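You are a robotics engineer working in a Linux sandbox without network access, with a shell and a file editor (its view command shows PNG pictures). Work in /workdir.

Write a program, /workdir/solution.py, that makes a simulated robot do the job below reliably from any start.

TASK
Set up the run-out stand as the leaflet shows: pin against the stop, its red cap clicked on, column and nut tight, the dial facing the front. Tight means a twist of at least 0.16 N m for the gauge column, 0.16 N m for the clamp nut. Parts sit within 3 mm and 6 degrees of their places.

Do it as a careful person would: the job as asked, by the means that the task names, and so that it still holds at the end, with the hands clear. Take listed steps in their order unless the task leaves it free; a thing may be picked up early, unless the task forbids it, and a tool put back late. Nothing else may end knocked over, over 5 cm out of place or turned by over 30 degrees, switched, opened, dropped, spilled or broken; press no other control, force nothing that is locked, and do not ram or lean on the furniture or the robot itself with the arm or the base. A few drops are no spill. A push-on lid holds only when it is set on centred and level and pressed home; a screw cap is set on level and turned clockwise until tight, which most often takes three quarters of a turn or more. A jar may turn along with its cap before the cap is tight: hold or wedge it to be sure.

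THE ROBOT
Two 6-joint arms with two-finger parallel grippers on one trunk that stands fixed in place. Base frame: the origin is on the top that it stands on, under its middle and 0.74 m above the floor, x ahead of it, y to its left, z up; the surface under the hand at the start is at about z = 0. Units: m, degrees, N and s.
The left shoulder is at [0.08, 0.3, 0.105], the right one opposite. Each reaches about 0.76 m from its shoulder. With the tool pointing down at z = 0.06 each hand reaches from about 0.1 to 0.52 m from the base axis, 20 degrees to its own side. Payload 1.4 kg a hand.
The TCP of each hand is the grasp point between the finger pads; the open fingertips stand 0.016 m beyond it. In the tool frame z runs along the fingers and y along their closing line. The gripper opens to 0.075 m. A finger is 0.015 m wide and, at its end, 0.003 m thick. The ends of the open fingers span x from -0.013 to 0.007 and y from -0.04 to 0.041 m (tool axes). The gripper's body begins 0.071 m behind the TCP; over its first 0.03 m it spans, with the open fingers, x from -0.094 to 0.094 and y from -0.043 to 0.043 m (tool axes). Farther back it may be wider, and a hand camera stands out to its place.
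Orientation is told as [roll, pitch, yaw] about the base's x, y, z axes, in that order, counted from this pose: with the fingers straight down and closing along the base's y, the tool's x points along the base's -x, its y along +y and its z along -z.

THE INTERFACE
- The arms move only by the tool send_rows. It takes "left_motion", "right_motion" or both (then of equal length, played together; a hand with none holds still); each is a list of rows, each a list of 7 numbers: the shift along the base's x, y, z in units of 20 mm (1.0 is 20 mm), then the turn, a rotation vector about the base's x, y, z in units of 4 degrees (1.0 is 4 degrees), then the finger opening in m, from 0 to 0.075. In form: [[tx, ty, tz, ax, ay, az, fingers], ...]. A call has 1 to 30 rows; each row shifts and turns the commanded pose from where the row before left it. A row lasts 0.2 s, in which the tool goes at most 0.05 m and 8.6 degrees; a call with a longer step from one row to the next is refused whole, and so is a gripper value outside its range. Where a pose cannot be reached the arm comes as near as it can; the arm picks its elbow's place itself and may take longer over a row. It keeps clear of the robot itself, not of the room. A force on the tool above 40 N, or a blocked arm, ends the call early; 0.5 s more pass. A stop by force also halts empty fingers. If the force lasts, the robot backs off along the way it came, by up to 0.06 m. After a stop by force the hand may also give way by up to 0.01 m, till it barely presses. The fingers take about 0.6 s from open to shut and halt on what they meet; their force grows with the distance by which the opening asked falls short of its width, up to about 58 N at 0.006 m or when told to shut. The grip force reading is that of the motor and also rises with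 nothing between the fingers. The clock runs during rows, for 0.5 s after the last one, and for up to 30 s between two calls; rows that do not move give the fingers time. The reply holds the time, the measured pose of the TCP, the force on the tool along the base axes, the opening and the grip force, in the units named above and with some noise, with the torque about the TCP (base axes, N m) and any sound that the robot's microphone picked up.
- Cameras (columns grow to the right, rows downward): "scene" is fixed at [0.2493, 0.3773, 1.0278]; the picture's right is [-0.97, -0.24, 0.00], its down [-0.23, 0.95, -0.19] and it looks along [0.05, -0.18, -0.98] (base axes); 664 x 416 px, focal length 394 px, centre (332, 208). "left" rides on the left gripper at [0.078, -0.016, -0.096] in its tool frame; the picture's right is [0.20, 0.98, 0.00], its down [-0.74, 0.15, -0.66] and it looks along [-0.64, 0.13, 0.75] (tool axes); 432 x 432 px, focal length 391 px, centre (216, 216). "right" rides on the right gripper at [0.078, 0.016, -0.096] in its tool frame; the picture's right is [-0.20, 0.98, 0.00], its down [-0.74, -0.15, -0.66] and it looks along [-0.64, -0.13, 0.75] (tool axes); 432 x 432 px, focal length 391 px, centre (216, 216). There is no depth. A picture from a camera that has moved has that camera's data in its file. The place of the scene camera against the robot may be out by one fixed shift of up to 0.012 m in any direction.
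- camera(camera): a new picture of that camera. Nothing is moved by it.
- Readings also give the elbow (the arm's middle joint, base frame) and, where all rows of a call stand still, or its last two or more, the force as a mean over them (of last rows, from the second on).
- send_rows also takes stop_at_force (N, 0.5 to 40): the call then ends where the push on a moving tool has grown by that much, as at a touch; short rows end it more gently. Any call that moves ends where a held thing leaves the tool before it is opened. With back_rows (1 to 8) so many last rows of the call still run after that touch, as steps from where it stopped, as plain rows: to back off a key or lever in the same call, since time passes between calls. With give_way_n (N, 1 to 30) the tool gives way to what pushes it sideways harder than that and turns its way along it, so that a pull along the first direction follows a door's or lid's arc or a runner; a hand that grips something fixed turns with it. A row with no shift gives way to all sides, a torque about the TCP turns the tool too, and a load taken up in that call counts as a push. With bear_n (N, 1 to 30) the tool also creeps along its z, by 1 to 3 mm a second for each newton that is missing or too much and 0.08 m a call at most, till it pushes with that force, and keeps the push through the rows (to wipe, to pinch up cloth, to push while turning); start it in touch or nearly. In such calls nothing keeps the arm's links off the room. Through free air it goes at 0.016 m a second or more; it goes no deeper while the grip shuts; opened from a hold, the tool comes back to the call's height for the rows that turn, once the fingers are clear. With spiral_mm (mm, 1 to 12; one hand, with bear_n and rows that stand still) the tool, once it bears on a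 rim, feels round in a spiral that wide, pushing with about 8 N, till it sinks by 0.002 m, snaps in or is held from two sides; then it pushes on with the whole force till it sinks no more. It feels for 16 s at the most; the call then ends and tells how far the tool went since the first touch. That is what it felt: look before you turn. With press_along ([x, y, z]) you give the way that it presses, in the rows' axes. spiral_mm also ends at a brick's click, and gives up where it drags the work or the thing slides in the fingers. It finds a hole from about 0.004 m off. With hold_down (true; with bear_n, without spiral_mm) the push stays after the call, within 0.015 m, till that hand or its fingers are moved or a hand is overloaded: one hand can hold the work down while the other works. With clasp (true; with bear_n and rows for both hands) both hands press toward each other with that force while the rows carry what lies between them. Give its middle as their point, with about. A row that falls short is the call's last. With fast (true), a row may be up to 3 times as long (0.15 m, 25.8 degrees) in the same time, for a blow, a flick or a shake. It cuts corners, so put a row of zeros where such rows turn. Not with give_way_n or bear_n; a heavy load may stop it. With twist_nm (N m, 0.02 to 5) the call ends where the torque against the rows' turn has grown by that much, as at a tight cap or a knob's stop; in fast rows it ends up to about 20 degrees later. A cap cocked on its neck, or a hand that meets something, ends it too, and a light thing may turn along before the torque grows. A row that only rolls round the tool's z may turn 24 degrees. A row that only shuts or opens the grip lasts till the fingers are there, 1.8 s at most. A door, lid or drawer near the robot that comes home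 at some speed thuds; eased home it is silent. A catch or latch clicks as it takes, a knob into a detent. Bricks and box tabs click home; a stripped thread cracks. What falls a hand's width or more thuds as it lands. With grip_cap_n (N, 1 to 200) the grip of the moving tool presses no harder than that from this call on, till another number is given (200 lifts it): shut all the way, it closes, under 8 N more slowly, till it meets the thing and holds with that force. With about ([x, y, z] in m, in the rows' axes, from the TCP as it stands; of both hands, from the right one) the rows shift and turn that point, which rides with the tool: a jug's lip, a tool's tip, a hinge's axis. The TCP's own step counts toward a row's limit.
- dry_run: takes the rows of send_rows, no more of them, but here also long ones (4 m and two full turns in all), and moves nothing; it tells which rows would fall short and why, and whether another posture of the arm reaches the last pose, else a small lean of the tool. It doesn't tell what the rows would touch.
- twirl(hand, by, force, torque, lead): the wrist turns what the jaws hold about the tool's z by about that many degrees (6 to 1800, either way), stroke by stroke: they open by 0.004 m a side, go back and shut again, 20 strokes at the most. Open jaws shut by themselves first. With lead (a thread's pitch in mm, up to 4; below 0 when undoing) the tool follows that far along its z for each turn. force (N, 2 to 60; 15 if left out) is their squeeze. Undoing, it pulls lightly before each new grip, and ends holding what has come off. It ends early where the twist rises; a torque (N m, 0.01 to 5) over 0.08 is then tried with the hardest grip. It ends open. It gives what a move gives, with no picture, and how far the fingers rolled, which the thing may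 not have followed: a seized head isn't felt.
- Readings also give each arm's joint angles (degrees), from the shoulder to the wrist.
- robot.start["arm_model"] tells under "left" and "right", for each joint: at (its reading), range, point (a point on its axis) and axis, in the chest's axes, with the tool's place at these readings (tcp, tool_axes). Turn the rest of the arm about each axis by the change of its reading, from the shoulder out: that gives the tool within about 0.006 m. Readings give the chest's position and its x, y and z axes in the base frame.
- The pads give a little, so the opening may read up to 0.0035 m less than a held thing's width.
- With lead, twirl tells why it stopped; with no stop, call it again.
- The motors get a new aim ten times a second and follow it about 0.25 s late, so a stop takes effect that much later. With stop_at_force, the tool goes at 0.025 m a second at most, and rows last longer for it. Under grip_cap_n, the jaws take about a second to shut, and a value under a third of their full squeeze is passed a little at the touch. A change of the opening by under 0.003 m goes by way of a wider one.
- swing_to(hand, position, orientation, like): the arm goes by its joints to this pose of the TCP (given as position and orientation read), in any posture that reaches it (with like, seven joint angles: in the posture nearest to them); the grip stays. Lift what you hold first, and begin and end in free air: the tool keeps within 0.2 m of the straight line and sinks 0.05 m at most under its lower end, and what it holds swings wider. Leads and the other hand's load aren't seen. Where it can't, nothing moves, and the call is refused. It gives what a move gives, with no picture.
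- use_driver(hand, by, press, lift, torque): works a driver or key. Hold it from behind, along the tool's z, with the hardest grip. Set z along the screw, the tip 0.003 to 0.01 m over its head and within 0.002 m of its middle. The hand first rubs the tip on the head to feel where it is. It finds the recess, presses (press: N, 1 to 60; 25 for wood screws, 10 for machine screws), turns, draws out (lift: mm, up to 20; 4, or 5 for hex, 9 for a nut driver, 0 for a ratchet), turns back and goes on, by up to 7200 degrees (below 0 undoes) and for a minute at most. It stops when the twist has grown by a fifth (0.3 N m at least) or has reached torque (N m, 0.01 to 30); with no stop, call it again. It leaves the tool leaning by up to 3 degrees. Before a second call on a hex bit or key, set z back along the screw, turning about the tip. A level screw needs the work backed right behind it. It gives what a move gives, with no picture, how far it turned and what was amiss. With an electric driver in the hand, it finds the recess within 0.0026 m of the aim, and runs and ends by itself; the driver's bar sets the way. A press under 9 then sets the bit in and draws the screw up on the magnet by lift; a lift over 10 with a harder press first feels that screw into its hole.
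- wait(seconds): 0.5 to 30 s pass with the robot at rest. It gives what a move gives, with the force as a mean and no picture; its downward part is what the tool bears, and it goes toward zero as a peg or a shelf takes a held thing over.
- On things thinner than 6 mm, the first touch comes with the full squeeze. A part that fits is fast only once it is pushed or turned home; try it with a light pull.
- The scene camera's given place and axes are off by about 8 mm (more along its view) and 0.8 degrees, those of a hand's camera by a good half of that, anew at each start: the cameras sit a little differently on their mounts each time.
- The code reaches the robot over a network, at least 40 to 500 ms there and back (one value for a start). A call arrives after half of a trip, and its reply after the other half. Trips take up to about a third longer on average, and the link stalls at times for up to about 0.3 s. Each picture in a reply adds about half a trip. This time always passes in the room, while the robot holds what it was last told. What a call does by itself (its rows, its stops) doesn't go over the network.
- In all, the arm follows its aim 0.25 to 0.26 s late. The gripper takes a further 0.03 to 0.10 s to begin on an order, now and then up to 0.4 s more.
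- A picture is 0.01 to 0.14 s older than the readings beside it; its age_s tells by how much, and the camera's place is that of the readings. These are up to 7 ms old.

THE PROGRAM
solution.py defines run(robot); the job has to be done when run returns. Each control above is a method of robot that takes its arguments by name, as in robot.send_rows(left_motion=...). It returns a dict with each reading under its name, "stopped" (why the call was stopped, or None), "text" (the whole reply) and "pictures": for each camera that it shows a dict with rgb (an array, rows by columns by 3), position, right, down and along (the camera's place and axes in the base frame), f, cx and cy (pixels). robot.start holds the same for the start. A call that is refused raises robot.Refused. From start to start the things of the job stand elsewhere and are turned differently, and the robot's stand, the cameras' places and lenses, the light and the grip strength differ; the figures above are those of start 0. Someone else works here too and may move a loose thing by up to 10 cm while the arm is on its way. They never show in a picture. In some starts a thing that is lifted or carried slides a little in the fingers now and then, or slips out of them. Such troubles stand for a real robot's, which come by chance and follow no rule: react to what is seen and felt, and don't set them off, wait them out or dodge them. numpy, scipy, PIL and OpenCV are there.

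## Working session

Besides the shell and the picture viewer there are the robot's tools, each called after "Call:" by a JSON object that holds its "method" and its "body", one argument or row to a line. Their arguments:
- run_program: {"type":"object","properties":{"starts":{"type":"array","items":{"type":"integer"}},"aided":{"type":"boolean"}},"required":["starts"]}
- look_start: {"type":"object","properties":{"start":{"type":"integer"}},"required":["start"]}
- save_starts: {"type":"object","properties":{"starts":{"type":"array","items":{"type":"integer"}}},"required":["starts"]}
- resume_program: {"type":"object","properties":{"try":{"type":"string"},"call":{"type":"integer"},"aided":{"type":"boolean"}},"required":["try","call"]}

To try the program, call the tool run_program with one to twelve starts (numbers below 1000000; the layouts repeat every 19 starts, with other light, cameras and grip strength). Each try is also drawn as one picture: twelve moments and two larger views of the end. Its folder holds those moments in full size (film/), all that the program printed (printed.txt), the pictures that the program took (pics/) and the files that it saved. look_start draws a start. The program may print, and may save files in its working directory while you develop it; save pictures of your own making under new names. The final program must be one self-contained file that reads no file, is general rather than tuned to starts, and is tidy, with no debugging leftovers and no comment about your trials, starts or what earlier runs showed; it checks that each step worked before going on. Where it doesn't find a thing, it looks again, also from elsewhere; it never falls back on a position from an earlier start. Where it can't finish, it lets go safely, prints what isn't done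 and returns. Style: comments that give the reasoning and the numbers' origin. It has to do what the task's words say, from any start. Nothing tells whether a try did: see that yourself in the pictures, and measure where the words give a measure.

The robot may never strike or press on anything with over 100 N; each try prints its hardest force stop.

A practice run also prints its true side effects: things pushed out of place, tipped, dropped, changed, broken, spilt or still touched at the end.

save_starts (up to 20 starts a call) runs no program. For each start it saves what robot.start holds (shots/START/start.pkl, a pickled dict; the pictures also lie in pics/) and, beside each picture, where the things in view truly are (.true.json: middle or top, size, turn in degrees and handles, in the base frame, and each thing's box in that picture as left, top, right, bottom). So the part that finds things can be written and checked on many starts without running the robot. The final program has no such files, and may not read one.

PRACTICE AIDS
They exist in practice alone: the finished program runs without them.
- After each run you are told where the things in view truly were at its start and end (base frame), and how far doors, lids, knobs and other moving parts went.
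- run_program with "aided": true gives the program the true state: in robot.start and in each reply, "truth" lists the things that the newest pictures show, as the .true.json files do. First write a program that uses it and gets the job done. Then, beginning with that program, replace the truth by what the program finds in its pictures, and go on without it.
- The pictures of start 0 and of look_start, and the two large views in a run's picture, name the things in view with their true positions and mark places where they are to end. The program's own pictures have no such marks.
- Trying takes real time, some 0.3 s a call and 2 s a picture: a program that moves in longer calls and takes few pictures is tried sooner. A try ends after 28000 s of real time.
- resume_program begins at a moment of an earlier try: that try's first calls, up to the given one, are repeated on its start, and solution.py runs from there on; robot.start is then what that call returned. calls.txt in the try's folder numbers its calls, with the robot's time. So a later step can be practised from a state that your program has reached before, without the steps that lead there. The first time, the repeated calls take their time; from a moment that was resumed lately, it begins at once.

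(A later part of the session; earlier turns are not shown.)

```bash
cd /workdir; cat src/h_fitter.py
```

```text
# ---------------------------------------------------------------- picking up and fitting

BACK = at(0, 0, -45)        # from here the camera sees a part just beyond the fingertips
PLAY = 0.02                 # how much wider than a part the fingers come to it
HOVER = 0.014               # the gap at which a part is first held over its place


def leeway(kind, seat):
    """The covariance of where a fitted part may be."""
    swing = carried(at(0, -STUD) @ seat)[:, 5] * 3 * DEG * (kind in SWINGING)
    return in_axes(doubt(1 + 2.5 * kind.way, 2), seat[:3, :3]) + np.outer(swing, swing)


class Planner:
    """Finds grips that serve at both ends of a carry, and rests for a change of grip where there are none."""
    REGRIP = 5.0        # the cost of one more carry

    def __init__(self, bench, thing, grips):
        self.bench, self.thing, self.kind, self.grips = bench, thing, thing.kind, grips
        self.poses, self.widths, self.liking = map(np.array, zip(*grips))
        self.space = functools.cache(lambda gap: bench.space(min(gap, OPEN), False, [thing]))

    def access(self, place, play, through=True):
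        """For each grip and each turn of the part, what it costs to have the hand on it at a place.

        With through, the way in and out counts too, and whether the camera sees the part from there.
        """
        poses = place.pose @ self.kind.turns @ self.poses[:, None]
        costs, out = np.full(poses.shape[:2], np.inf), (place.depth + HOVER) * place.way
        level = 0.75 if self.kind is ARM else 0.6       # how far the closing line may be from level, as a sine
        for width in set(self.widths):
            space = self.space(width + play)
            ok = (self.widths == width)[:, None] & (poses[..., 2, 2] < 0.1) & (abs(poses[..., 2, 1]) < level)
            costs[ok] = space.cost(poses[ok][:, None])
            ok &= costs < np.inf
            if through and ok.any():
                T, survey = poses[ok], self.bench.survey
                costs[ok] += space.cost(np.stack([shifted(T, out / 2), shifted(T, out), T @ at(0, 0, -22), T @ BACK], 1))
                costs[ok] += 1.5 * space.obstacles.hides(T[:, :3, 3], (T @ BACK @ survey.mount)[:, :3, 3])
                costs[ok] += 0.3 * abs(survey.motor_joints(T)[:, 4:]).sum(1)
        return costs

    def seating(self, goal):
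        """The same for the part's final place; what is screwed on needs room for a long clockwise stroke."""
        costs = self.access(goal, PLAY / 2)
        if self.kind in SCREWED:
            free = self.access(goal, PLAY, False) < 2
            run = np.cumprod([np.roll(free, steps, 1) for steps in range(12)], 0).sum(0)
            costs += np.where(run > 3, 0.7 * (12 - run), np.inf)
        return costs

    def releases(self, rest):
        """The poses in which a part may be let go to come to a rest: just so, a little higher, or leaning."""
        if rest.depth or rest.ends is not None:
            return [rest]
        pose = rest.pose
        places = [rest, rest._replace(pose=shifted(pose, 0.004 * Z), cost=rest.cost + 4, ends=pose)]
        points, middle = apply(pose, np.concatenate(self.kind.shape.corners)), apply(pose, self.kind.balance)
        base = points[points[:, 2] < 0.0015]
        for side in np.r_[pose[:3, :3].T, -pose[:3, :3].T] if len(base) else ():
            edge = base[(base @ side).argmax()]
            reach = (edge - middle) @ side
            # It stays 12 degrees short of tipping over that edge, and its middle falls 2 cm at the most.
            lean = min(np.arctan2(reach, middle[2]) / DEG - 12, np.arctan2(0.02, reach) / DEG, 45)
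            if abs(side[2]) < 0.1 and lean > 8:
                R = about(unit(np.cross(Z, side)), lean)
                leaning = frame(R, edge - R @ edge) @ pose
                lift = -apply(leaning, np.concatenate(self.kind.shape.corners))[:, 2].min()
                places.append(Place(shifted(leaning, lift * Z), cost=rest.cost + 4, ends=pose))
        return places

    def rests(self, setting, loosely):
        """The rests from which the part can get to its place, each at the cost of that.

        With them come the costs of each grip for the next leg. Loosely counts on more than the exact rests.
        """
        rests = self.bench.rests(self.thing)
        holds = np.array([self.access(rest, PLAY).min(1) for rest in rests]).reshape(len(rests), len(self.grips))
        takes, puts = holds + 0.5 * self.liking + self.REGRIP, holds + np.array([rest.cost for rest in rests])[:, None]
        onward, eased = (takes + setting).min(1), set()
        for _ in range(5):      # rests from which the place is reached in one leg, in two, and so on
            for i in [i for i in np.argsort(onward + 50 * np.isin(range(len(rests)), list(eased))) if onward[i] < np.inf][:14 * loosely]:
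                if i not in eased:
                    puts[i] = np.min([self.access(place, PLAY / 2).min(1) + place.cost for place in self.releases(rests[i])], 0)
                    eased.add(i)
            leg = (puts + onward[:, None]).min(0, initial=np.inf)
            onward = np.minimum(onward, (takes + leg).min(1))
        return [rest._replace(cost=rest.cost + cost) for rest, cost in zip(rests, onward) if cost < np.inf], leg

    def setting(self, goal):
        return self.seating(goal).min(1) + self.liking

    def first_leg(self, start, goal):
        """The rests to choose from if the part cannot go straight to its place, and the picks that get it there.

        A pick is a grip, a turn of the part as it lies, and the fingers' play; the best comes first.
        """
        plays, setting = (PLAY, 0.35 * PLAY), self.setting(goal)
        taking = np.array([self.access(start, play) + 3 * (play < PLAY) for play in plays])
        least, rests, leg = taking.min((0, 2)), [], setting
        for loosely, fair in (False, self.REGRIP + 3), (True, 6 * self.REGRIP):
            if (least + leg).min() > fair and least.min() < np.inf:
                places, costs = self.rests(setting, loosely)
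                if (least + costs + 0.5 * self.liking).min() < (least + leg).min():
                    rests, leg = places, costs + 0.5 * self.liking
        log(' plan', self.kind.name, 'direct %.1f' % (least + setting).min(), *(['via %.1f' % (least + leg).min(), len(rests)] if rests else []))  #dbg
        if (least + leg).min() == np.inf:       # from somewhere else it may go better
            rests, leg = None, self.liking
        total = taking + leg[:, None]
        order = zip(*np.unravel_index(np.argsort(total, None)[:40], total.shape))
        return rests, [(self.grips[g], self.kind.turns[i], plays[p]) for p, g, i in order if total[p, g, i] < np.inf]

    def shoves(self):
        """The tool's first and last pose in pushes through the part's middle, by how many grips they open up."""
        bench, shape, pose = self.bench, self.kind.shape, self.bench.pose(self.thing)
        points, middle, back = shape_balls(shape, pose)[:, :3], apply(pose, self.kind.balance), np.arange(0.1, 0, -0.002)
        floor, around, beside, options = max(0, points[:, 2].min()), bench.space(0), self.space(0), []
        points[:, 2] = np.maximum(points[:, 2], floor + 0.012)      # so that what it lies on counts as no obstacle
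        along = bearing(max(pose[:3, :3].T, key=lambda axis: np.ptp(points[:, :2] @ axis[:2])))
        for heading, length in itertools.product(range(0, 360, 30), (0.025, 0.05, 0.08)):
            way = about(Z, along + heading)[:, 0]
            room = [beside.obstacles.distance(points + s * way).min() for s in np.linspace(0, length, 6)]
            if min(room) < min(room[0], 0.003) - 0.001:
                continue
            grips = np.exp(-self.access(Place(shifted(pose, length * way)), PLAY).min(1) / 3).sum()
            touch = back[(shape.distance(apply(inv(pose), middle - back[:, None] * way)) < 0.001).argmax()]
            for roll, lean in itertools.product(range(-90, 91, 30), (0, 25)):
                R = about(Z, bearing(middle - bench.hand.arm.foot)) @ about(Y, -lean) @ about(Z, roll) @ DOWN
                first = frame(R, [*(middle - (touch + 0.014) * way)[:2], floor + 0.006]) @ at(0, 0, -FINGER[0, 0])
                last = shifted(first, (0.011 + length) * way)
                cost = around.cost(np.array([[first @ BACK, first @ at(0, 0, -20), first]]), 0.004)[0]
                cost += beside.cost(np.array([[between(first, last, 0.5), last, last @ BACK]]), 0.004)[0]
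                # A push at a slant to a side turns the part as well.
                options.append((cost + 20 * length - 2 * np.log(grips + 0.001) + bool(heading % 90), first, last))
        return [option[1:] for option in sorted(options, key=lambda option: option[0])[:60] if option[0] < np.inf]


class Fitter:
    """Takes a part from where it is to its place."""
    PITCH = 0.00125         # of the M8 threads
    TWIST = {COLUMN: 0.25, NUT: 0.3}    # well over what is asked; on the column's shaft the pads slip at about 0.3
    STROKE = 204            # degrees that the 30 rows of one call turn

    def __init__(self, bench):
        self.bench, self.hand, self.survey = bench, bench.hand, bench.survey
        self.looked_for = None      # the part that a search has just found; a fainter match will do for it
        self.first_hold = None      # how the part lay in the fingers as they closed, or after it last slid
        self.exit = None            # the straight way out of the tight place that the hand is in
        self.capped = False         # once the cap has clicked on, a pull at it would take the pin along

    def withdraw(self):
        exit, self.exit = self.exit, None
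        if exit is not None:
            self.hand.line(exit, 0.006)
        self.hand.resume()

    def grasp(self, thing, picks, out):
        """Close the fingers on a part, by the first of the picks that the arm can get to."""
        bench, hand = self.bench, self.hand
        bench.watch()
        for grip, turn, play in picks:
            T, gap = bench.pose(thing) @ turn @ grip.pose, min(OPEN, grip.width + play)
            space, hand.opening = bench.space(max(gap, hand.gap)), gap
            if space.go(T @ BACK, then=[shifted(T, out), T]):
                break
        else:
            raise Cornered(thing)
        log(' pick', thing.kind.name, show(grip.pose), (hand.q / DEG).round())  #dbg
        just_found, self.looked_for = thing is self.looked_for, None
        least = bench.GOOD - 0.05 if just_found else bench.SURE
        for _ in range(3):
            view = hand.look()
            if bench.sunk(thing) and any(bench.sight(view, holder) for holder in bench.loose(HOLDER)):
                least = bench.FAINT     # upright steel mirrors the mat, but the holder tells where it is
            view = bench.unexplained(view, thing)
            match = bench.sight(view, thing, least) or bench.sight(view, thing, bench.SURE, 7)
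            if not match and not (just_found and bench.hidden(view, thing)):
                raise Missing(thing)
            pose = (self.survey.camera(view.q) @ match.pose if match else bench.pose(thing)) @ turn
            T = pose @ grip.pose
            if np.linalg.norm((T @ BACK)[:3, 3] - hand.tool[:3, 3]) < 0.008:
                break
            hand.line(T @ BACK)
        bench.watch(view)
        self.exit = T @ BACK
        hand.line(shifted(T @ at(0, 0, -5), 0.005 * Z))
        hand.settle(shifted(T, 0.004 * Z), within=0.0008)       # leaning fingertips would wedge on the mat
        hand.line(T, 0.002)
        hold = inv(hand.tool) @ pose
        self.close(thing, grip.width)
        log('  gripped', hand.gap, hand.reply[hand.side + '_grip_force'], six(offset(inv(grip.pose), hold)))  #dbg
        # The pads centre the part and square it up, but leave it as it was in their own plane.
        slid = offset(np.eye(4), hold @ grip.pose) * [1, 0, 1, 0, 1, 0]
        bench.held = thing
        bench.hold = self.first_hold = nudge(np.eye(4), slid) @ inv(grip.pose)
        self.exit = shifted(T, out)

    def close(self, thing, width):
        """Shut the fingers, and make sure by their opening that the part is between them."""
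        hand, gap = self.hand, self.hand.opening
        hand.grip(0)
        if not -0.005 < hand.gap - width < 0.002:
            log('  closed on', hand.gap)  #dbg
            hand.grip(gap)
            raise Missing(thing)
        hand.width = width

    def open(self, play=PLAY / 2):
        """Take the push off and let go; the map then has the part where the fingers had it."""
        bench, hand = self.bench, self.hand
        tool, width, hand.width = hand.tool, hand.width, None
        hand.line(tool)
        hand.grip(width + play)
        bench.enter(bench.held, tool @ bench.hold, doubt(1.5, 1.5))
        bench.held, self.exit = None, tool @ BACK

    def check_hold(self, view):
        """See how the part lies in the fingers now; it may have slid between the pads, most likely downward."""
        bench, hold, best = self.bench, self.first_hold, None
        kind, screens, expected = bench.held.kind, bench.screens(view, [bench.held]), inv(self.survey.mount) @ hold
        down = carried(hold) @ np.r_[self.hand.tool[2, :3] * [MM, 0, MM], 0, 0, 0]
        roll = carried(at(0, 0, -DIAL_HUB))[:, 4] * DEG * (kind is DIAL)        # held by its rim, it turns like a wheel
        # It may be held as it was, have slid a little or, if it is long and smooth, have run through lengthwise.
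        guesses = [(0, 1.2, 1, 1), (0, 2.5, 7, 7)] + [(run, 3.5, 4, 1) for run in (-12, 12, -24, 24)] * (kind in (PIN, ROD))
        for run, mm, degrees, sunk in guesses:
            spread = carried(hold) @ doubt([mm, 0.4, mm], [0.7, degrees, 0.7]) @ carried(hold).T
            spread += np.outer(down, down) * sunk ** 2 + np.outer(roll, roll) * degrees ** 2
            match = view.match(kind.shape, expected @ at(0, 0, run), spread, screens)
            if not match or match.score < (best.score + (0.15 if run else 0.06) if best else bench.FAINT):
                continue
            # A part that merely looks a little larger or smaller in this light has not moved toward the camera.
            if not best or view.apart(kind.shape, best.pose, match.pose) > 0.001:
                best, bench.hold = match, self.survey.mount @ match.pose
                self.first_hold = bench.hold if mm > 2 else hold
        if best: log('  hold', 'score %.2f len %d' % (best.score, best.length), six(offset(np.eye(4), bench.hold @ inv(hold))), 'SLID' * (hold is not self.first_hold), 'tilt %.1f z %.1f' % (angle((self.survey.camera(view.q) @ best.pose)[:3, 2], Z), apply(self.survey.camera(view.q) @ best.pose, kind.middle)[2] / MM), [(t[2], round(t[0][2] / MM)) for t in true(kind) or []], snap('hold', view, [(kind.shape, best.pose)]))  #dbg
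        if not best:
            log('  hold NOT SEEN', snap('hold', view, [(kind.shape, expected)]))  #dbg
            self.hand.grip(0)       # a new reading of the opening tells whether it is gone
< truncated lines 241-355 >
...kind.name)
            hand.settle(near, bench.hold[:3, 3])
            if np.linalg.norm(miss[:3]) < 0.0015:
                break
        return home, way

    def insert(self, seat):
        """Put the held part into its place, or onto the start of its thread; gives the tool's pose at home."""
        bench, hand, kind = self.bench, self.hand, self.bench.held.kind
        enough = kind.depth + 0.001 if kind in SCREWED else 0.0015      # a thread begins up to 7 mm before the seat
        for attempt in range(4):
            home, way = self.line_up(seat, kind.depth + 0.004)
            self.exit, pose = shifted(home, (kind.depth + 0.008) * way), home @ bench.hold
            short = self.slide(home, way, kind.depth, 15, enough)
            if short > enough:      # it may be home all the same, if it has slid in the fingers
                self.check_hold(hand.look())
                short = (hand.tool @ bench.hold - pose)[:3, 3] @ way
            if short > max(enough, 0.004) and attempt % 2:      # sight has failed twice: feel for the hole
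                hand.line(hand.tool)
                hand.send([hand.aim] * 3, bear_n=10, spiral_mm=3, press_along=(-way).tolist())
                home = shifted(hand.tool, -((hand.tool @ bench.hold - pose)[:3, 3] @ way) * way)
                short = self.slide(home, way, kind.depth, 15, enough)
            log('  insert', kind.name, attempt, 'short %.1f' % (short / MM), hand.snapped)  #dbg
            if short < enough + 0.0005:
                return pose @ inv(bench.hold)
            hand.line(hand.tool)
            self.withdraw()
        raise Setback('the %s does not go into its place' % kind.name)

    def click_on(self, seat):
        """Push the cap over the pin's end until it snaps.

        The camera looks down on it and so tells its height worst; that is tried out in steps of the chamfer's width.
        """
        hand, depth = self.hand, CAP.depth
        for steps in (0, 1, -1), (-2, 2, 0, -3):
            seen, way = self.line_up(seat, depth + 0.004)
            for step in steps:
                home = shifted(seen, (0.0007 + 0.0025 * step) * Z)      # the hand sinks a little as it advances
                self.exit = shifted(home, (depth + 0.008) * way)
                hand.settle(shifted(home, (depth + 0.003) * way), self.bench.hold[:3, 3])
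                # A hard push against the pin's face would only lever the stop out of its socket.
                entered = self.slide(home, way, depth, 10, 0.003) < 0.003
                if entered and not hand.snapped:        # it snaps at about 15 N; till then the arm bends
                    self.slide(home, way, 0, 25, -0.012)
                log('  insert red cap', step, entered, hand.snapped)  #dbg
                if hand.snapped:
                    self.capped = True
                    return
                hand.line(shifted(hand.tool, 0.004 * way))
                if entered:
                    raise Setback('the cap does not click')
        raise Setback('the cap does not go over the pin')

    def push_home(self, out):
        """Push the capped pin, which has slid that far out, back against the stop with the shut fingertips."""
        bench, hand = self.bench, self.hand
        face = bench.pose(bench.plate) @ dict(STEPS)[CAP] @ frame(p=2 * CAP.middle)
        tips = np.array([face @ turn @ frame(about(Y, tilt) @ DOWN) @ at(0, 0, -FINGER[0, 0])
                         for turn in CAP.turns for tilt in (-60, -45, -30, 30, 45, 60)])
        first, last = shifted(tips, (out + 0.008) * face[:3, 2]), shifted(tips, -0.004 * face[:3, 2])     # some 5 N
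        space = bench.space(0, but=[thing for thing in bench.things if thing.kind in (PIN, CAP)])
        costs = space.cost(np.stack([first @ BACK, first, last], 1)) + abs(self.survey.motor_joints(last)[:, 4:]).sum(1)
        for i in [i for i in np.argsort(costs)[:8] if costs[i] < np.inf]:
            space, hand.opening = bench.space(), 0
            if space.go(first[i] @ BACK, then=[last[i]]):
                log('  push home %.1f' % (out / MM), show(inv(face) @ last[i]))  #dbg
                self.exit = first[i] @ BACK
                hand.settle(first[i], within=0.001)
                hand.line(last[i], 0.002)
                log('   pushed', hand.force)  #dbg
                hand.line(first[i], 0.003)
                return self.withdraw()

    def screw(self, axis):
        """Turn the held part clockwise about the z of its seat, stroke by stroke, until it is tight."""
        bench, hand, thing, hold, width = self.bench, self.hand, self.bench.held, self.bench.hold, self.hand.width

        def tool(degrees, level):
            return axis @ frame(about(Z, degrees), level * Z) @ inv(hold)

        def arc(start, end, level, lead=0.0):
            turns = np.linspace(start, end, 2 + int(abs(end - start) / 7))[1:]
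            return self.survey.motor_joints(np.array([tool(a, level + lead * (a - start) / 360) for a in turns]))

        level, steps = apply(inv(axis), apply(hand.tool, hold[:3, 3]))[2], np.arange(6, self.STROKE + 1, 6)
        space = bench.space(width + PLAY, False, [thing])
        forth, back = (np.cumprod(space.cost(np.array([[tool(sense * a, level), tool(sense * a, 0)] for a in steps])) < 2.5).sum() * 6
                       for sense in (-1, 1))
        while forth > 0 and hand.objection(arc(0, -forth, level)):
            forth -= 12
        back = min(back, self.STROKE - forth)
        while back > 0 and hand.objection(arc(0, back, level)):
            back -= 12
        log('  strokes', forth, back, 'level %.1f' % (level / MM))  #dbg
        start, total, press, stopped, tight = 0, 0, 0.003, '', False
        while not tight and total < 10 * 360 and forth + back > 40:     # neither thread has more than six turns
            try:
                before, twist = stopped, self.TWIST[thing.kind]
                stopped = hand.follow(arc(start, -forth, level - press, self.PITCH), twist_nm=twist) or ''
                now = inv(axis) @ hand.tool @ hold
                turned = (start - bearing(now[:3, 0]) + 30) % 360 - 30
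                # Friction in the wrist stops a stroke now and then. At the seat the stop comes again at once
                # with the next grip, and the part holds against the hand as that eases back.
                tight = 'torque' in before and 'torque' in stopped and turned < 28 and hand.moment[2] < -0.12
                log('   stroke', stopped[:60], 'turned %.0f' % turned, show(now), hand.force, hand.moment)  #dbg
            finally:        # what is on its thread cannot be drawn out
                self.open(0.014)
            hand.resume()
            level, press, total = max(0, level - self.PITCH * turned / 360), 0.0015, total + max(turned, 60)
            hand.must(arc(start - turned, 0 if tight else back, level))
            self.exit, start = hand.tool @ BACK, back
            if not tight:
                hand.settle(tool(start, level), hold[:3, 3], 0.001, 2)
                self.close(thing, width)
                bench.held = thing
        if not tight:
            self.open()
            raise Setback('the %s does not get tight' % thing.kind.name)

    def measure(self, view, thing, seat):
        """The match of a part that should be at a seat, with its pose on the plate, and how far off that looks."""
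        kind = thing.kind
        plate = inv(self.survey.camera(view.q)) @ self.plate_here(view, SWINGING)
        match = view.match(kind.shape, plate @ seat, leeway(kind, seat), self.bench.screens(view, [thing]))
        if match: log('  seat', kind.name, 'score %.2f len %d' % (match.score, match.length), 'off %.1f' % (view.apart(kind.shape, plate @ seat, match.pose) / MM), six(offset(plate @ seat, match.pose)), snap('seat', view, [(kind.shape, match.pose)]))  #dbg
        if match and match.score > self.bench.GOOD:
            return match._replace(pose=inv(plate) @ match.pose), view.apart(kind.shape, plate @ seat, match.pose)
        return None, np.inf

    def locate(self, thing, seat):
        """A part's pose on the plate from pictures of either side, or None if they do not show it.

        For a part without play it is enough that one picture shows it at its seat.
        """
        bench, kind = self.bench, thing.kind
        weight, pulls, firm = np.linalg.inv(leeway(kind, seat)), [], kind not in (*SWINGING, CAP)
        for heading in [None] * (firm and kind not in SCREWED) + [-45, 45]:      # from above, a height does not show
            middle = apply(bench.pose(bench.plate) @ seat, kind.middle)
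            view = self.hand.look() if heading is None else bench.inspect(middle, heading, 55, 0.19 + kind.radius)
            match, off = self.measure(view, thing, seat) if view else (None, np.inf)
            if firm and off < 0.002:
                return seat
            if match:
                soften = np.linalg.inv(np.eye(6) + match.H @ doubt(0.5, 0.4))      # the plate is only seen so well
                weight = weight + soften @ match.H
                pulls.append(soften @ (match.b + match.H @ offset(seat, match.pose)))
        if pulls: log('  located', kind.name, len(pulls), six(np.linalg.solve(weight, sum(pulls))), judge_one(bench, kind), [t[1] for k in SCREWED for t in true(k) or []])  #dbg
        return nudge(seat, np.linalg.solve(weight, sum(pulls))) if pulls else None

    def confirm(self, thing, seat):
        """See that a part sits at its seat, with a margin to the 3 mm and 6 degrees that are allowed."""
        bench, kind, seen = self.bench, thing.kind, self.locate(thing, seat)
        if kind is CAP and seen is not None and seen[0, 3] - seat[0, 3] > 0.0011:
            self.push_home(seen[0, 3] - seat[0, 3])
            seen = self.locate(thing, seat)
        if seen is None:
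            thing.seat = None
            raise Missing(thing)
        shift, swing = np.linalg.norm((seen - seat)[:3] @ [*kind.middle, 1]), np.linalg.norm(offset(seat, seen)[3:])
        if kind is ARM and shift < 0.006:       # its play is centred later, with the dial
            thing.seat = seen
        elif shift < (0.0015 if kind is DIAL else 0.002) and swing < 4 * DEG:
            thing.seat = seat
        else:
            bench.enter(thing, bench.pose(bench.plate) @ seen, doubt(1, 1.5))
            raise Setback('the %s does not sit right' % kind.name)

    def centre(self, goal):
        """Swing the gauge arm by the dial in it, till the tool is at a pose, and let go.

        The wrist is so soft that it takes a slowly growing push to overcome the arm's friction.
        """
        bench, hand, arm = self.bench, self.hand, self.bench.gauge_arm()
        stem, along = apply(bench.hold, 0.032 * Z), bench.pose(bench.plate)[:3, 0]      # where it sits in the hole

        def ahead():
            return (apply(goal, stem) - apply(hand.tool, stem)) @ along

        goal, sense = shifted(goal, (hand.tool - goal)[2, 3] * Z), np.sign(ahead())
        for force in np.arange(0, 6, 0.25):
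            log('     centre %.2f ahead %.1f' % (force, ahead() / MM), six(difference(goal, hand.tool)))  #dbg
            if sense * ahead() < 0.0002:
                break
            hand.press(goal, stem, sense * force * along)
        arm.seat = at(0, STUD, 0, about(Z, -np.arcsin(bench.swing() / MM / (STUD - PIN_LINE)) / DEG)) @ at(0, -STUD) @ arm.seat
        self.open()

    def goal(self, kind, seat):
        plate = self.bench.pose(self.bench.plate)
        return Place(plate @ seat, plate[:3, :3] @ kind.way, kind.depth)

    def put_away(self, seat):
        """Lay the held part down where it can be taken anew."""
        thing = self.bench.held
        planner = Planner(self.bench, thing, thing.kind.grips)
        self.set_down(planner.rests(planner.setting(self.goal(thing.kind, seat)), False)[0])

    def take(self, thing, goal):
        """Get a part into the hand, with a grip that serves at its place; False if it was finished where it sat."""
        bench, hand, kind = self.bench, self.hand, thing.kind
        for _ in range(6):
            start, away = Place(bench.pose(thing), Z, bench.sunk(thing)), difference(goal.pose, bench.pose(thing))[:3]
            along = away @ goal.way
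            partly_in = np.linalg.norm(away - along * goal.way) < 0.012 and -0.006 < along < goal.depth + 0.004
            if partly_in:
                start = Place(start.pose, goal.way, goal.depth - along)
            rests, picks = Planner(bench, thing, kind.grips).first_leg(start, goal)
            self.grasp(thing, picks, (start.depth + HOVER) * start.way)
            gripped = hand.tool
            if partly_in and kind in SCREWED and self.slide(shifted(gripped, 0.008 * Z), -Z) > 0.003:       # a light pull
                hand.line(gripped)
                self.screw(frame(about(Z, bearing(bench.pose(thing)[:3, 0])), [*bench.pose(thing)[:2, 3], goal.pose[2, 3]]))
                return False
            if partly_in and kind is DIAL and along < 0.003 and alike(kind, start.pose, goal.pose, 0.022):
                self.centre(goal.pose @ inv(bench.hold))
                return False
            self.withdraw()
            self.check_hold(hand.look())
            if rests == []:
                return True
            self.set_down(bench.rests(thing) if rests is None else rests)
        raise Setback('no grip serves for the ' + kind.name)

    def fit(self, thing, seat):
        """Get a part to its seat, from wherever it lies or from the hand."""
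        bench, hand, kind = self.bench, self.hand, thing.kind
        if kind is DIAL and not bench.held:     # the nut has dragged the gauge arm round
            arm = bench.gauge_arm()
            seen = self.locate(arm, arm.seat)
            arm.seat = arm.seat if seen is None else seen
        out, *across = (inv(bench.pose(bench.plate)) @ bench.pose(thing) - seat)[:3, 3]
        if self.capped and kind in (PIN, CAP) and not bench.held and -0.004 < out < 0.04 and np.hypot(*across) < 0.005:
            self.push_home(out)
        elif bench.held or self.take(thing, self.goal(kind, seat)):
            # The pin comes down clear of the stop, the dial where the gauge arm's hole is; then they are moved across.
            aside = bench.swing() if kind is DIAL else 0.003 * (kind is PIN)
            seat = seat @ self.bring([self.goal(kind, shifted(seat, aside * X))], True)[1]
            home = self.click_on(seat) if kind is CAP else self.insert(shifted(seat, aside * X))
            along = bench.pose(bench.plate)[:3, 0]
            if kind in SCREWED:
                self.screw(home @ bench.hold)
            elif kind is DIAL:
                self.centre(shifted(home, -aside * along))
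            else:
                if kind is PIN:
                    self.slide(shifted(hand.tool, -aside * along), along, 0, 5, -0.006)
                self.open()
        self.withdraw()
        self.confirm(thing, seat)
```

```bash
cd /workdir; cat src/f_bench.py src/i_job.py
```

```text
# ---------------------------------------------------------------- what is known to be where

# A place for a part: its pose, the direction from which it is entered, how far the part slides in,
# how much it is disliked, and the pose that the part then sinks into, if that is another.
Place = namedtuple('Place', 'pose way depth cost ends', defaults=[Z, 0, 0, None])


class Thing:
    """Loose, it has a key in the survey; fitted, a seat on the plate."""

    def __init__(self, kind):
        self.kind, self.key, self.seat = kind, None, None


class Bench:
    """The map of the table, as one hand sees it."""
    # Shares of a thing's edge: 0.65 to 0.9 are found where it is, up to 0.5 where it is half a width off.
    FAINT, GOOD, SURE = 0.3, 0.45, 0.56

    def __init__(self, hand, body):
        self.hand, self.survey, self.body = hand, hand.survey, body
        self.things, self.plate = [], Thing(PLATE)
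        self.held, self.hold = None, None       # the thing in the hand, and its pose in the tool's frame
        self.unsure = Shape()                   # where things may stand that are not on the map
        self.spots = []                         # on the table, where no stranger lies
        self.phantoms = []                      # things and poses at which they were sought in vain
        self.scene_eye = None
        self.keys = itertools.count()

    def pose(self, thing):
        if thing is self.held:
            return self.hand.tool @ self.hold
        return self.survey.poses[thing.key] if thing.seat is None else self.pose(self.plate) @ thing.seat

    def loose(self, kind):
        return [thing for thing in self.things if thing.kind is kind and thing.seat is None]

    def poses(self, kind):
        return [self.pose(thing) for thing in self.loose(kind)]

    def fitted(self):
        return [thing for thing in self.things if thing.seat is not None]

    def gauge_arm(self):
        return next(thing for thing in self.fitted() if thing.kind is ARM)

    def swing(self):
        """How far along the pin the gauge arm's front hole lies from its place."""
        return apply(self.gauge_arm().seat, [0, -0.04, 0.008])[0]

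    def enter(self, thing, pose, covariance):
        """Put a thing on the map, or anew after it may have moved."""
        thing.key, thing.seat = next(self.keys), None
        self.survey.place(thing.key, pose, covariance)
        if thing not in self.things:
            self.things.append(thing)

    def stand(self, parts=None):
        """The plate and some or all of the parts on it, as one shape."""
        shape = Shape().join(PLATE.shape, np.eye(4))
        for thing in self.fitted() if parts is None else parts:
            shape.join(thing.kind.shape, thing.seat)
        return shape

    def solids(self, but=(), seen_from=np.eye(4)):
        shape = Shape()
        for thing in self.things:
            if thing not in but:
                shape.fill(thing.kind.shape, inv(seen_from) @ self.pose(thing))
        return shape

    def screens(self, view, but):
        """All that may hide something in a picture, in the camera's frame."""
        shape = self.solids([*but, self.held], self.survey.camera(view.q))
        if self.held and self.held not in but:
            shape.fill(self.held.kind.shape, inv(self.survey.mount) @ self.hold)
        return shape

    def obstacles(self, but=()):
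        shape = self.solids([*but, self.held]).fill(self.body, np.eye(4))
        for pose in self.poses(LEAFLET):
            shape.fill(WALL, pose)
        return shape

    def space(self, gap=None, loaded=True, but=()):
        load = shape_balls(self.held.kind.shape, self.hold) if self.held and loaded else None
        gap = max(self.hand.gap, self.hand.opening) if gap is None else gap
        return Space(self.hand, self.obstacles(but).fill(self.unsure, np.eye(4)), gap, load)

    def sunk(self, thing):
        """How far a thing must rise to be out of the holder."""
        foot = self.pose(thing)[:3, 3]
        inside = any(HOLDER.shape.distance(apply(inv(holder), foot + 0.005 * Z)) < -0.003 for holder in self.poses(HOLDER))
        return HOLDER_TOP * MM - foot[2] if inside else 0.0

    def free_spots(self, thing):
        """Three spots on the table with room for a leaning hand, at a distance where the arm is nimble."""
        obstacles, foot, spots = self.obstacles([thing]), self.hand.arm.foot, []

        def worth(spot):
            return min(obstacles.distance(spot + 0.01 * Z), 0.1) - 0.5 * abs(np.linalg.norm(spot - foot) - 0.29)

        for spot in sorted(self.spots, key=worth, reverse=True):
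            if len(spots) < 3 and all(np.linalg.norm(spot - other) > 0.08 for other in spots):
                spots.append(spot)
        return spots

    def rests(self, thing):
        """Places where a part can lie while the hand takes a new grip."""
        kind, obstacles, spots, places = thing.kind, self.obstacles([thing]), self.free_spots(thing), []
        if kind in (CAP, NUT):      # from a higher place the hand can take a low part from the side
            spots += [apply(holder, MM * np.array([x, 0, HOLDER_TOP])) for holder in self.poses(HOLDER) for x in (-62, -27, 35, 62)]
            spots += [apply(self.pose(self.plate), MM * np.array([x, 35, SEAT])) for x in (-72, 72)]
        for stance, period in kind.stances[kind in HOLES:]:     # those from the holder cannot stand by themselves
            for spot, heading in itertools.product(spots, np.arange(0, period, 30)):
                pose = frame(about(Z, heading), spot) @ stance
                points = apply(pose, np.concatenate(kind.shape.corners))
                points[:, 2] = np.maximum(points[:, 2], spot[2] + 0.009)
                rolls = len(kind.turns) >= ROUND and abs(stance[2, 2]) < 0.9
                if obstacles.distance(points).min() > 0.007 and not (rolls and spot[2] > 0):
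                    places.append(Place(pose, cost=9 * rolls))
        if kind is DIAL:            # in the gauge arm it can stand facing any way
            hole = self.pose(self.plate) @ shifted(dict(STEPS)[DIAL], self.swing() * X)
            places += [Place(hole @ frame(about(Z, heading)), Z, kind.depth, 2) for heading in range(30, 360, 30)]
        return places

    def makeshift_rests(self):
        """Poses just over the table for the held part, in which the hand needs hardly lean."""
        corners, places = np.concatenate(self.held.kind.shape.corners), []
        for spot, lean, height in itertools.product(self.free_spots(self.held), (0, 25), (0.002, 0.008, 0.016)):
            R = about(Z, bearing(spot - self.hand.arm.foot)) @ about(Y, -lean) @ DOWN @ self.hold[:3, :3]
            pose = frame(R, spot - R @ self.held.kind.middle * [1, 1, 0] + (height - (corners @ R[2]).min()) * Z)
            places.append(Place(pose, cost=100 + height / MM, ends=pose))
        return places

    def unexplained(self, view, thing):
        """A picture without the edges of the other things on the map, which a lost one might be taken for."""
        eye, traces = self.survey.camera(view.q), []
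        for other in self.things:
            if other is not thing and other is not self.held and other.seat is None:
                whole = other is self.plate
                parts = [part for part in self.fitted() if whole and part is not thing]
                shape, screens = self.stand(parts) if whole else other.kind.shape, self.screens(view, [thing, other, *parts])
                seen = inv(eye) @ self.pose(other)
                if view.shows(apply(seen, other.kind.middle), other.kind.radius):
                    match = other.kind in (PLATE, HOLDER) and view.match(shape, seen, doubt(2, 0.5), screens, 1)
                    seen = match.pose if match and match.score > self.GOOD else seen
                    points, normals, _ = view.trace(shape, seen, screens)
                    traces.append((apply(seen, points), normals))
        return view.without(traces)

    def sight(self, view, thing, least=GOOD, off=0):
        """Look for a loose thing, or the whole stand, where the map has it, or some mm off; a good match refines the map."""
        whole = thing is self.plate
        shape = self.stand() if whole else thing.kind.shape
        expected, covariance = self.survey.expect(view.q, thing.key)
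        spread = in_axes(doubt([off, off, 0.4 * off], [0.1 * off, 0.1 * off, 0.5 * off]), self.pose(thing)[:3, :3])
        match = view.match(shape, expected, covariance + spread, self.screens(view, [thing] + (self.fitted() if whole else [])))
        if match: log('  sight', thing.kind.name, 'score %.2f len %d' % (match.score, match.length), six(offset(expected, match.pose)), snap(thing.kind.name, view, [(shape, match.pose)]))  #dbg
        if match and match.score > least:
            if off:
                self.enter(thing, self.pose(thing), spread)
            self.survey.add(thing.key, view.q, match)
            return match

    def hidden(self, view, thing):
        """Whether other things hide most of a thing in a picture."""
        seen = inv(self.survey.camera(view.q)) @ self.pose(thing)
        behind, alone = (view.trace(thing.kind.shape, seen, screens)[2].sum() for screens in (self.screens(view, [thing]), None))
        return behind < 0.6 * alone

    def way_round(self, view, thing, seen):
        """By how many edge points a picture speaks for a part at a pose, and against it lying end for end."""
        (edges, reverse), screens = TELLTALES[thing.kind], self.screens(view, [thing])
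        matches = [view.match(edges, pose, doubt(0.4, 0.1), screens, 1) for pose in (seen, seen @ reverse)]
        return sum(sign * (match.score - self.GOOD) * match.length for sign, match in zip((1, -1), matches) if match)

    def inspect(self, target, heading, slant, distance):
        """A picture of a point, from a heading (0 is the arm's side) and a slant from the vertical."""
        toward = about(Z, bearing(self.hand.arm.foot - target) + heading) @ about(Y, slant) @ Z
        if any(self.space().go(T) for T in self.space(OPEN).viewpoints(target, toward, distance)[:3]):
            return self.wide_look()

    def wide_look(self):
        if not self.held and self.hand.opening < OPEN:      # open fingers hide less
            self.hand.grip(OPEN)
        return self.hand.look()

    def scene(self):
        return View(self.hand.robot.camera(camera='scene')['pictures']['scene'])

    def watch(self, view=None):
        """Raise Missing if a picture shows bare mat where the map has a thing: it may now stand in the way."""
        eye = self.survey.camera(view.q) if view else self.scene_eye
        if eye is None:
            return
        view = view or self.scene()
        for thing in self.things:
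            kind, seen = thing.kind, inv(eye) @ self.pose(thing)
            # A pin or a rod mirrors the mat too well for this test.
            if thing.seat is None and thing is not self.held and kind not in (PIN, ROD, LEAFLET):
                if view.shows(apply(seen, kind.middle), -kind.radius):
                    mask = view.cover(kind.shape, seen)
                    share = (view.colours[cv2.dilate(mask, np.ones((7, 7))) > 0] != MAT).sum() / mask.sum()
                    if share < 0.3: log('   watch', kind.name, 'scene' if view.q is None else 'hand', '%.2f' % share)  #dbg
                    if share < (0.5 if kind in (PLATE, HOLDER) else 0.03):
                        raise Missing(thing)


# ---------------------------------------------------------------- the job

class Job:
    """Goes through the leaflet's steps, and makes good what goes wrong on the way."""
    TRIES = 10      # for one step

    def __init__(self, robot):
        self.robot, self.hands = robot, [Hand(robot, side) for side in ('left', 'right')]
        self.bench = self.finder = self.fitter = None
        self.parts = {}     # the thing that serves for each step, once it is chosen

    def begin(self):
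        """Find the work, with the arm that is nearer to it."""
        for hand in self.hands:
            hand.draw_in()
        feet, known = np.array([hand.arm.foot for hand in self.hands]), robot_body(self.hands, self.hands)
        scene = View(self.robot.camera(camera='scene')['pictures']['scene'])
        leaflet, middle = in_scene(scene, LEAFLET, known, feet), np.array([0.3, 0, 0])
        if leaflet is not None:
            known.fill(LEAFLET.shape, leaflet).fill(WALL, leaflet)
            middle = apply(leaflet, -0.29 * Y)      # the work lies in front of it
        plate = in_scene(scene, PLATE, known, feet)
        middle = middle if plate is None else plate[:3, 3]
        for hand in sorted(self.hands, key=lambda hand: np.linalg.norm(hand.arm.foot - middle)):
            log('arm', hand.side, middle, leaflet is not None and show(leaflet))  #dbg
            self.bench = Bench(hand, robot_body(self.hands, [other for other in self.hands if other is not hand]))
            self.finder, self.fitter = Finder(self.bench, middle), Fitter(self.bench)
            if leaflet is not None:
                self.bench.enter(Thing(LEAFLET), leaflet, doubt([20, 20, 0.5], [0.3, 0.3, 2]))
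            if self.finder.first():
                return
        raise Setback('no base plate is to be seen within reach')

    def recover(self, trouble, seat, again):
        """Get the hand clear and the map right; where trouble comes again, the part gets a new grip."""
        bench, hand, fitter = self.bench, self.bench.hand, self.fitter
        lost, hints = getattr(trouble, 'thing', None), []
        if isinstance(trouble, Dropped):
            lost, width, hand.width = bench.held, hand.width, None
            hints = [bench.survey.poses[lost.key], bench.pose(bench.plate) @ seat]
            bench.enter(lost, bench.pose(lost), doubt(5, 5))
            bench.held = None
            hand.grip(width + PLAY / 2)
        elif lost in bench.things:
            bench.phantoms.append((lost, bench.pose(lost)))
        fitter.withdraw()
        if lost:
            self.finder.again(lost, bench.pose(lost), hints)
            fitter.looked_for = lost
        elif isinstance(trouble, Cornered) and again:
            fitter.shove(trouble.cornered)
        elif bench.held and again:
            fitter.put_away(seat)

    def step(self, number, trouble=None):
        (kind, seat), bench = STEPS[number], self.bench
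        if number not in self.parts:
            goal = apply(bench.pose(bench.plate), seat[:3, 3])
            self.parts[number] = min(bench.loose(kind), key=lambda thing: np.linalg.norm(bench.pose(thing)[:3, 3] - goal))
        thing, bench.hand.barred = self.parts[number], []
        for attempt in range(self.TRIES):
            log('STEP', number, kind.name, trouble or '', 't=%.0f' % bench.hand.reply['time']); dump(bench, number, attempt)  #dbg
            try:
                if trouble:
                    print('%s: %.80s' % (kind.name, trouble))
                    self.recover(trouble, seat, attempt % 2 == 0)
                    if not bench.held and not isinstance(trouble, Missing):     # the mishap may have upset other parts
                        self.check(number)
                if thing not in bench.things:
                    raise Missing(thing)
                self.fitter.fit(thing, seat)
                return attempt == 0
            except Setback as setback:
                trouble = setback
        raise GivenUp('gave up on the ' + kind.name)

    def check(self, steps):
        """Look the stand over from both sides, and fit anew what has left its place since one of the first steps."""
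        bench, fitter = self.bench, self.fitter
        # What is screwed on, or has the column through it, cannot be knocked off.
        doubtful = {number: self.parts[number] for number in range(steps) if STEPS[number][0] in (VEE, STOP, PIN, CAP, DIAL)}
        for heading in -45, 45:
            view = doubtful and bench.inspect(apply(bench.pose(bench.plate), 0.07 * Z), heading, 50, 0.28)
            for number, thing in list(doubtful.items()) if view else ():
                # The cap gets a closer look, as it shows best whether the pin still lies against the stop.
                if thing.kind is not CAP and fitter.measure(view, thing, STEPS[number][1])[1] < 0.002:
                    del doubtful[number]
        log('doubtful', list(doubtful))  #dbg
        for number, thing in doubtful.items():
            try:
                fitter.confirm(thing, STEPS[number][1])
            except Setback as setback:
                self.step(number, setback)

    def work(self):
        self.begin()
        for number in range(len(STEPS)):
            if not self.step(number) or number == len(STEPS) - 1:     # a part that fell may have hit another
                self.check(number + 1)

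    def finish(self):
        """Put down what the hand still holds, and draw it clear."""
        bench = self.bench
        for _ in range(4 if bench else 0):
            try:
                self.fitter.withdraw()
                if bench.held:
                    self.fitter.set_down(bench.rests(bench.held))
                if bench.space().reach(np.r_[bench.hand.q[0], Hand.DRAWN_IN]):
                    return
            except Dropped:
                bench.held = bench.hand.width = None
            except Setback as setback:
                print(setback)
                bench.scene_eye = None      # a thing that has been moved need not be found any more


def run(robot):
    job = Job(robot)
    try:
        job.work()
    except (Setback, GivenUp, robot.Refused) as setback:
        print(setback)
    finally:
        job.finish()
    undone = [kind.name for number, (kind, _) in enumerate(STEPS) if number not in job.parts or job.parts[number].seat is None]
    print('Not fitted: ' + ', '.join(undone) if undone else 'The stand is set up.')
    log('END', undone, judge(job))  #dbg
```

```bash
cd /workdir; sed -n 238,358p src/h_fitter.py
```

```text
        if not best:
            log('  hold NOT SEEN', snap('hold', view, [(kind.shape, expected)]))  #dbg
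            self.hand.grip(0)       # a new reading of the opening tells whether it is gone

    def plate_here(self, view, but=()):
        """The plate's pose as this very picture has it, so that what is left of the arm's errors cancels."""
        bench, parts = self.bench, [thing for thing in self.bench.fitted() if thing.kind not in but]
        stand, screens = bench.stand(parts), bench.screens(view, [bench.plate, *parts])
        expected, covariance = self.survey.expect(view.q, bench.plate.key)
        spread = 2 * covariance + doubt([0.7, 0.7, 0.3], 0.1)
        match = view.match(stand, expected, spread, screens)
        if match: log('  plate', 'score %.2f len %d' % (match.score, match.length), six(offset(expected, match.pose)), snap('plate', view, [(stand, match.pose)] + ([(bench.held.kind.shape, inv(self.survey.mount) @ bench.hold)] if bench.held else [])))  #dbg
        if not match or match.length < 60:      # too little of it is in view to tell
            return bench.pose(bench.plate)
        if match.score < bench.SURE:            # it may have been pushed along
            pushed = doubt([5, 5, 0.3], [0.1, 0.1, 2])
            wide = view.match(stand, expected, covariance + pushed, screens)
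            if wide and wide.score > max(bench.SURE, match.score + 0.12):
                log('  plate shifted', 'score %.2f' % wide.score, six(offset(expected, wide.pose)))  #dbg
                bench.enter(bench.plate, bench.pose(bench.plate), pushed)
                self.survey.add(bench.plate.key, view.q, wide)
                return bench.pose(bench.plate)
            if match.score < bench.FAINT:
                raise Missing(bench.plate)
        # Neighbouring edge points err alike, so where they tell little, as of the tilt, the arm knows better.
        H, b = 0.05 * match.H, 0.05 * (match.b + match.H @ offset(expected, match.pose))
        log('   tempered', six(np.linalg.solve(H + np.linalg.inv(spread), b)))  #dbg
        return self.survey.camera(view.q) @ nudge(expected, np.linalg.solve(H + np.linalg.inv(spread), b))

    def bring(self, places, final=False):
        """Carry the held part to just before the best of some places; gives that place and the part's turn."""
        bench, kind = self.bench, self.bench.held.kind
        bench.watch()
        planner = Planner(bench, bench.held, [Grip(inv(bench.hold), self.hand.width, 0)])
        places = places if final else [place for rest in places for place in planner.releases(rest)]
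        costs = [(planner.seating(place) if final else planner.access(place, PLAY / 2))[0] + place.cost for place in places]
        costs = np.reshape(costs, (len(places), len(kind.turns)))
        for i, j in zip(*np.unravel_index(np.argsort(costs, None)[:6], costs.shape)):
            place, home = places[i], places[i].pose @ kind.turns[j] @ inv(bench.hold)
            if costs[i, j] < np.inf and bench.space().go(shifted(home, (place.depth + HOVER) * place.way), 0.016, [home]):
                return place, kind.turns[j]
        raise Setback('the arm cannot bring the %s to its place' % kind.name)

    def slide(self, home, way, depth=0, force=0, enough=0.001):
        """Take the part to a tool pose by short steps, till it stops following; gives how far it stays short.

        If that is more than enough, a push that grows up to the force takes it on.
        """
        hand, tip = self.hand, self.bench.hold[:3, 3]

        def short():
            return (apply(hand.tool, tip) - apply(home, tip)) @ way

        def note(tag):  #dbg
            miss = apply(hand.tool, tip) - apply(home, tip); log('     slide', tag, 'short %.1f' % (short() / MM), ((miss - way * short()) / MM).round(1), six(difference(hand.tool, home))[3:].round(1), hand.force)  #dbg
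        level, push, hand.snapped = short(), 5, False
        while level > -0.002 and short() - level < 0.002:       # that much trailing is a push of 7 N at the most
            before, level = level, level - (0.005 if 0.007 < level < depth - 0.005 else 0.002)
            hand.line(shifted(home, level * way), 0.0025, shifted(home, before * way))
            note('level %.1f' % (level / MM))  #dbg
        while push <= force and short() > enough and not hand.snapped and np.linalg.norm(hand.force) < 30:
            before = short()
            hand.press(shifted(home, before * way), tip, -push * way)
            note('push %d' % push)  #dbg
            push += 5 * (before - short() < 0.001)
        return short()

    def set_down(self, rests):
        """Lay the held part on the handiest of some rests or, failing that, on the table in any way that it can."""
        bench, hand, thing = self.bench, self.hand, self.bench.held
        place, turn = self.bring([*rests, *bench.makeshift_rests()])
        log('  set down', show(place.pose), place.ends is not None, 'cost %.0f' % place.cost)  #dbg
        if place.depth:
            self.insert(inv(bench.pose(bench.plate)) @ place.pose)
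        else:
            home = place.pose @ turn @ inv(bench.hold)
            self.check_hold(hand.look())
            # A part that has slid a little goes down as the hand is; it rights itself.
            lowest = [apply(pose, np.concatenate(thing.kind.shape.corners))[:, 2].min() for pose in (place.pose, home @ bench.hold)]
            home = shifted(home, (lowest[0] - lowest[1]) * Z)
            self.exit = shifted(home, HOVER * Z)
            hand.settle(shifted(home, 0.004 * Z), within=0.001)
            self.slide(home, Z)
        self.open()
        lying = (place.pose if place.ends is None else place.ends) @ turn
        shift = apply(bench.pose(thing), thing.kind.middle) - apply(place.pose @ turn, thing.kind.middle)
        bench.enter(thing, shifted(lying, shift * [1, 1, 0]), doubt(2, 1.5) if place.ends is None else doubt(4, 4))
        self.withdraw()

    def shove(self, thing):
        """With the shut fingertips, push a part that the fingers cannot get round out into the open."""
        bench, hand = self.bench, self.hand
        for first, last in Planner(bench, thing, thing.kind.grips).shoves():
            space, hand.opening = bench.space(), 0
            if space.go(first @ BACK, then=[last, first]):
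                log('  shove', show(first), (last - first)[:3, 3] / MM)  #dbg
                bench.enter(thing, shifted(bench.pose(thing), 0.7 * (last - first)[:3, 3]), doubt(10, 10))
                self.exit = first @ BACK
                hand.line(first, 0.004, stop_at_force=15)
                with contextlib.suppress(Setback):      # as far as it will go
                    hand.line(last, 0.003, stop_at_force=20)
                self.exit = shifted(hand.tool @ BACK, 0.008 * unit(first[:3, 3] - last[:3, 3]))
                raise Missing(thing)
        raise Setback('the arm cannot get at the ' + thing.kind.name)

    def line_up(self, seat, gap):
        """Hold the part at a gap before its place, by sight; gives the tool's pose at home and the way out."""
        bench, hand, kind = self.bench, self.hand, self.bench.held.kind
        for _ in range(5):
            view = hand.look()
            self.check_hold(view)
            plate = self.plate_here(view)
            home, way = plate @ seat @ inv(bench.hold), plate[:3, :3] @ kind.way
            near = shifted(home, gap * way)
            miss = difference(hand.tool @ bench.hold, near @ bench.hold)
            log('  miss', six(miss))  #dbg
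            if np.linalg.norm(miss[3:]) > 12 * DEG or not bench.space(loaded=False).cost(np.array([[near]]))[0] < np.inf:
                raise Setback('the %s has turned in the fingers' % kind.name)
            hand.settle(near, bench.hold[:3, 3])
            if np.linalg.norm(miss[:3]) < 0.0015:
                break
```

```bash
cd /workdir; grep -n "STEP" runs/029_start7/log.txt | cut -c1-150; echo; grep -n "STEP" runs/029_start18/log.txt | cut -c1-150 | tail -12; echo; grep -n "STEP" runs/029_start5/log.txt | cut -c1-150 | tail -12
```

```text
74:[ 596] STEP 0 vee block  t=269
116:[ 735] STEP 1 vee block  t=370
145:[ 798] STEP 2 end stop  t=425
184:[ 878] STEP 3 test pin  t=503
215:[ 943] STEP 4 red cap  t=572
249:[1013] STEP 5 gauge column  t=647
290:[1241] STEP 6 height sleeve  t=871
337:[1336] STEP 7 guide rod  t=952
365:[1384] STEP 8 gauge arm  t=999
367:[1385] STEP 8 gauge arm no grip on the gauge arm is within reach t=999
389:[1410] STEP 8 gauge arm no grip on the gauge arm is within reach t=1029
394:[1425] STEP 8 gauge arm the gauge arm is not where it was t=1052
404:[1454] STEP 8 gauge arm no grip on the gauge arm is within reach t=1070
406:[1473] STEP 8 gauge arm the gauge arm is not where it was t=1102
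479:[1595] STEP 9 clamp nut  t=1229
530:[2005] STEP 10 dial gauge  t=1552
624:[2231] STEP 10 dial gauge the dial gauge does not sit right t=1708
663:[2311] STEP 10 dial gauge the holder is not where it was t=1783
697:[2424] STEP 10 dial gauge the dial gauge does not sit right t=1895
724:[2451] STEP 2 end stop the end stop does not sit right t=1928
733:[2458] STEP 2 end stop no grip on the end stop is within reach t=1936
742:[2463] STEP 2 end stop no grip on the end stop is within reach t=1940
743:[2465] STEP 2 end stop the arm cannot get at the end stop t=1940
752:[2471] STEP 2 end stop no grip on the end stop is within reach t=1947
753:[2473] STEP 2 end stop the arm cannot get at the end stop t=1947
762:[2480] STEP 2 end stop no grip on the end stop is within reach t=1953
763:[2482] STEP 2 end stop the arm cannot get at the end stop t=1953
772:[2487] STEP 2 end stop no grip on the end stop is within reach t=1960
773:[2489] STEP 2 end stop the arm cannot get at the end stop t=1960

259:[ 996] STEP 6 height sleeve  t=584
298:[1061] STEP 7 guide rod  t=640
331:[1111] STEP 8 gauge arm  t=693
333:[1112] STEP 8 gauge arm no grip on the gauge arm is within reach t=693
355:[1136] STEP 8 gauge arm no grip on the gauge arm is within reach t=720
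357:[1154] STEP 8 gauge arm the gauge arm is not where it was t=738
365:[1362] STEP 8 gauge arm the gauge arm is not to be found t=818
386:[1397] STEP 8 gauge arm the gauge arm is not where it was t=876
393:[1555] STEP 8 gauge arm the gauge arm is not to be found t=954
414:[1586] STEP 8 gauge arm the gauge arm is not where it was t=1010
422:[1778] STEP 8 gauge arm the gauge arm is not to be found t=1125
443:[1800] STEP 8 gauge arm the gauge arm is not where it was t=1166

263:[1122] STEP 6 height sleeve  t=744
318:[1257] STEP 7 guide rod  t=844
376:[1374] STEP 8 gauge arm  t=937
381:[1380] STEP 8 gauge arm the gauge arm is not where it was t=944
392:[1407] STEP 8 gauge arm no grip on the gauge arm is within reach t=968
394:[1424] STEP 8 gauge arm the gauge arm is not where it was t=989
409:[1610] STEP 8 gauge arm no grip on the gauge arm is within reach t=1077
411:[1622] STEP 8 gauge arm the gauge arm is not where it was t=1123
428:[1827] STEP 8 gauge arm no grip on the gauge arm is within reach t=1263
429:[1827] STEP 8 gauge arm the arm cannot get at the gauge arm t=1263
451:[1846] STEP 8 gauge arm no grip on the gauge arm is within reach t=1292
452:[1847] STEP 8 gauge arm the arm cannot get at the gauge arm t=1292
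```

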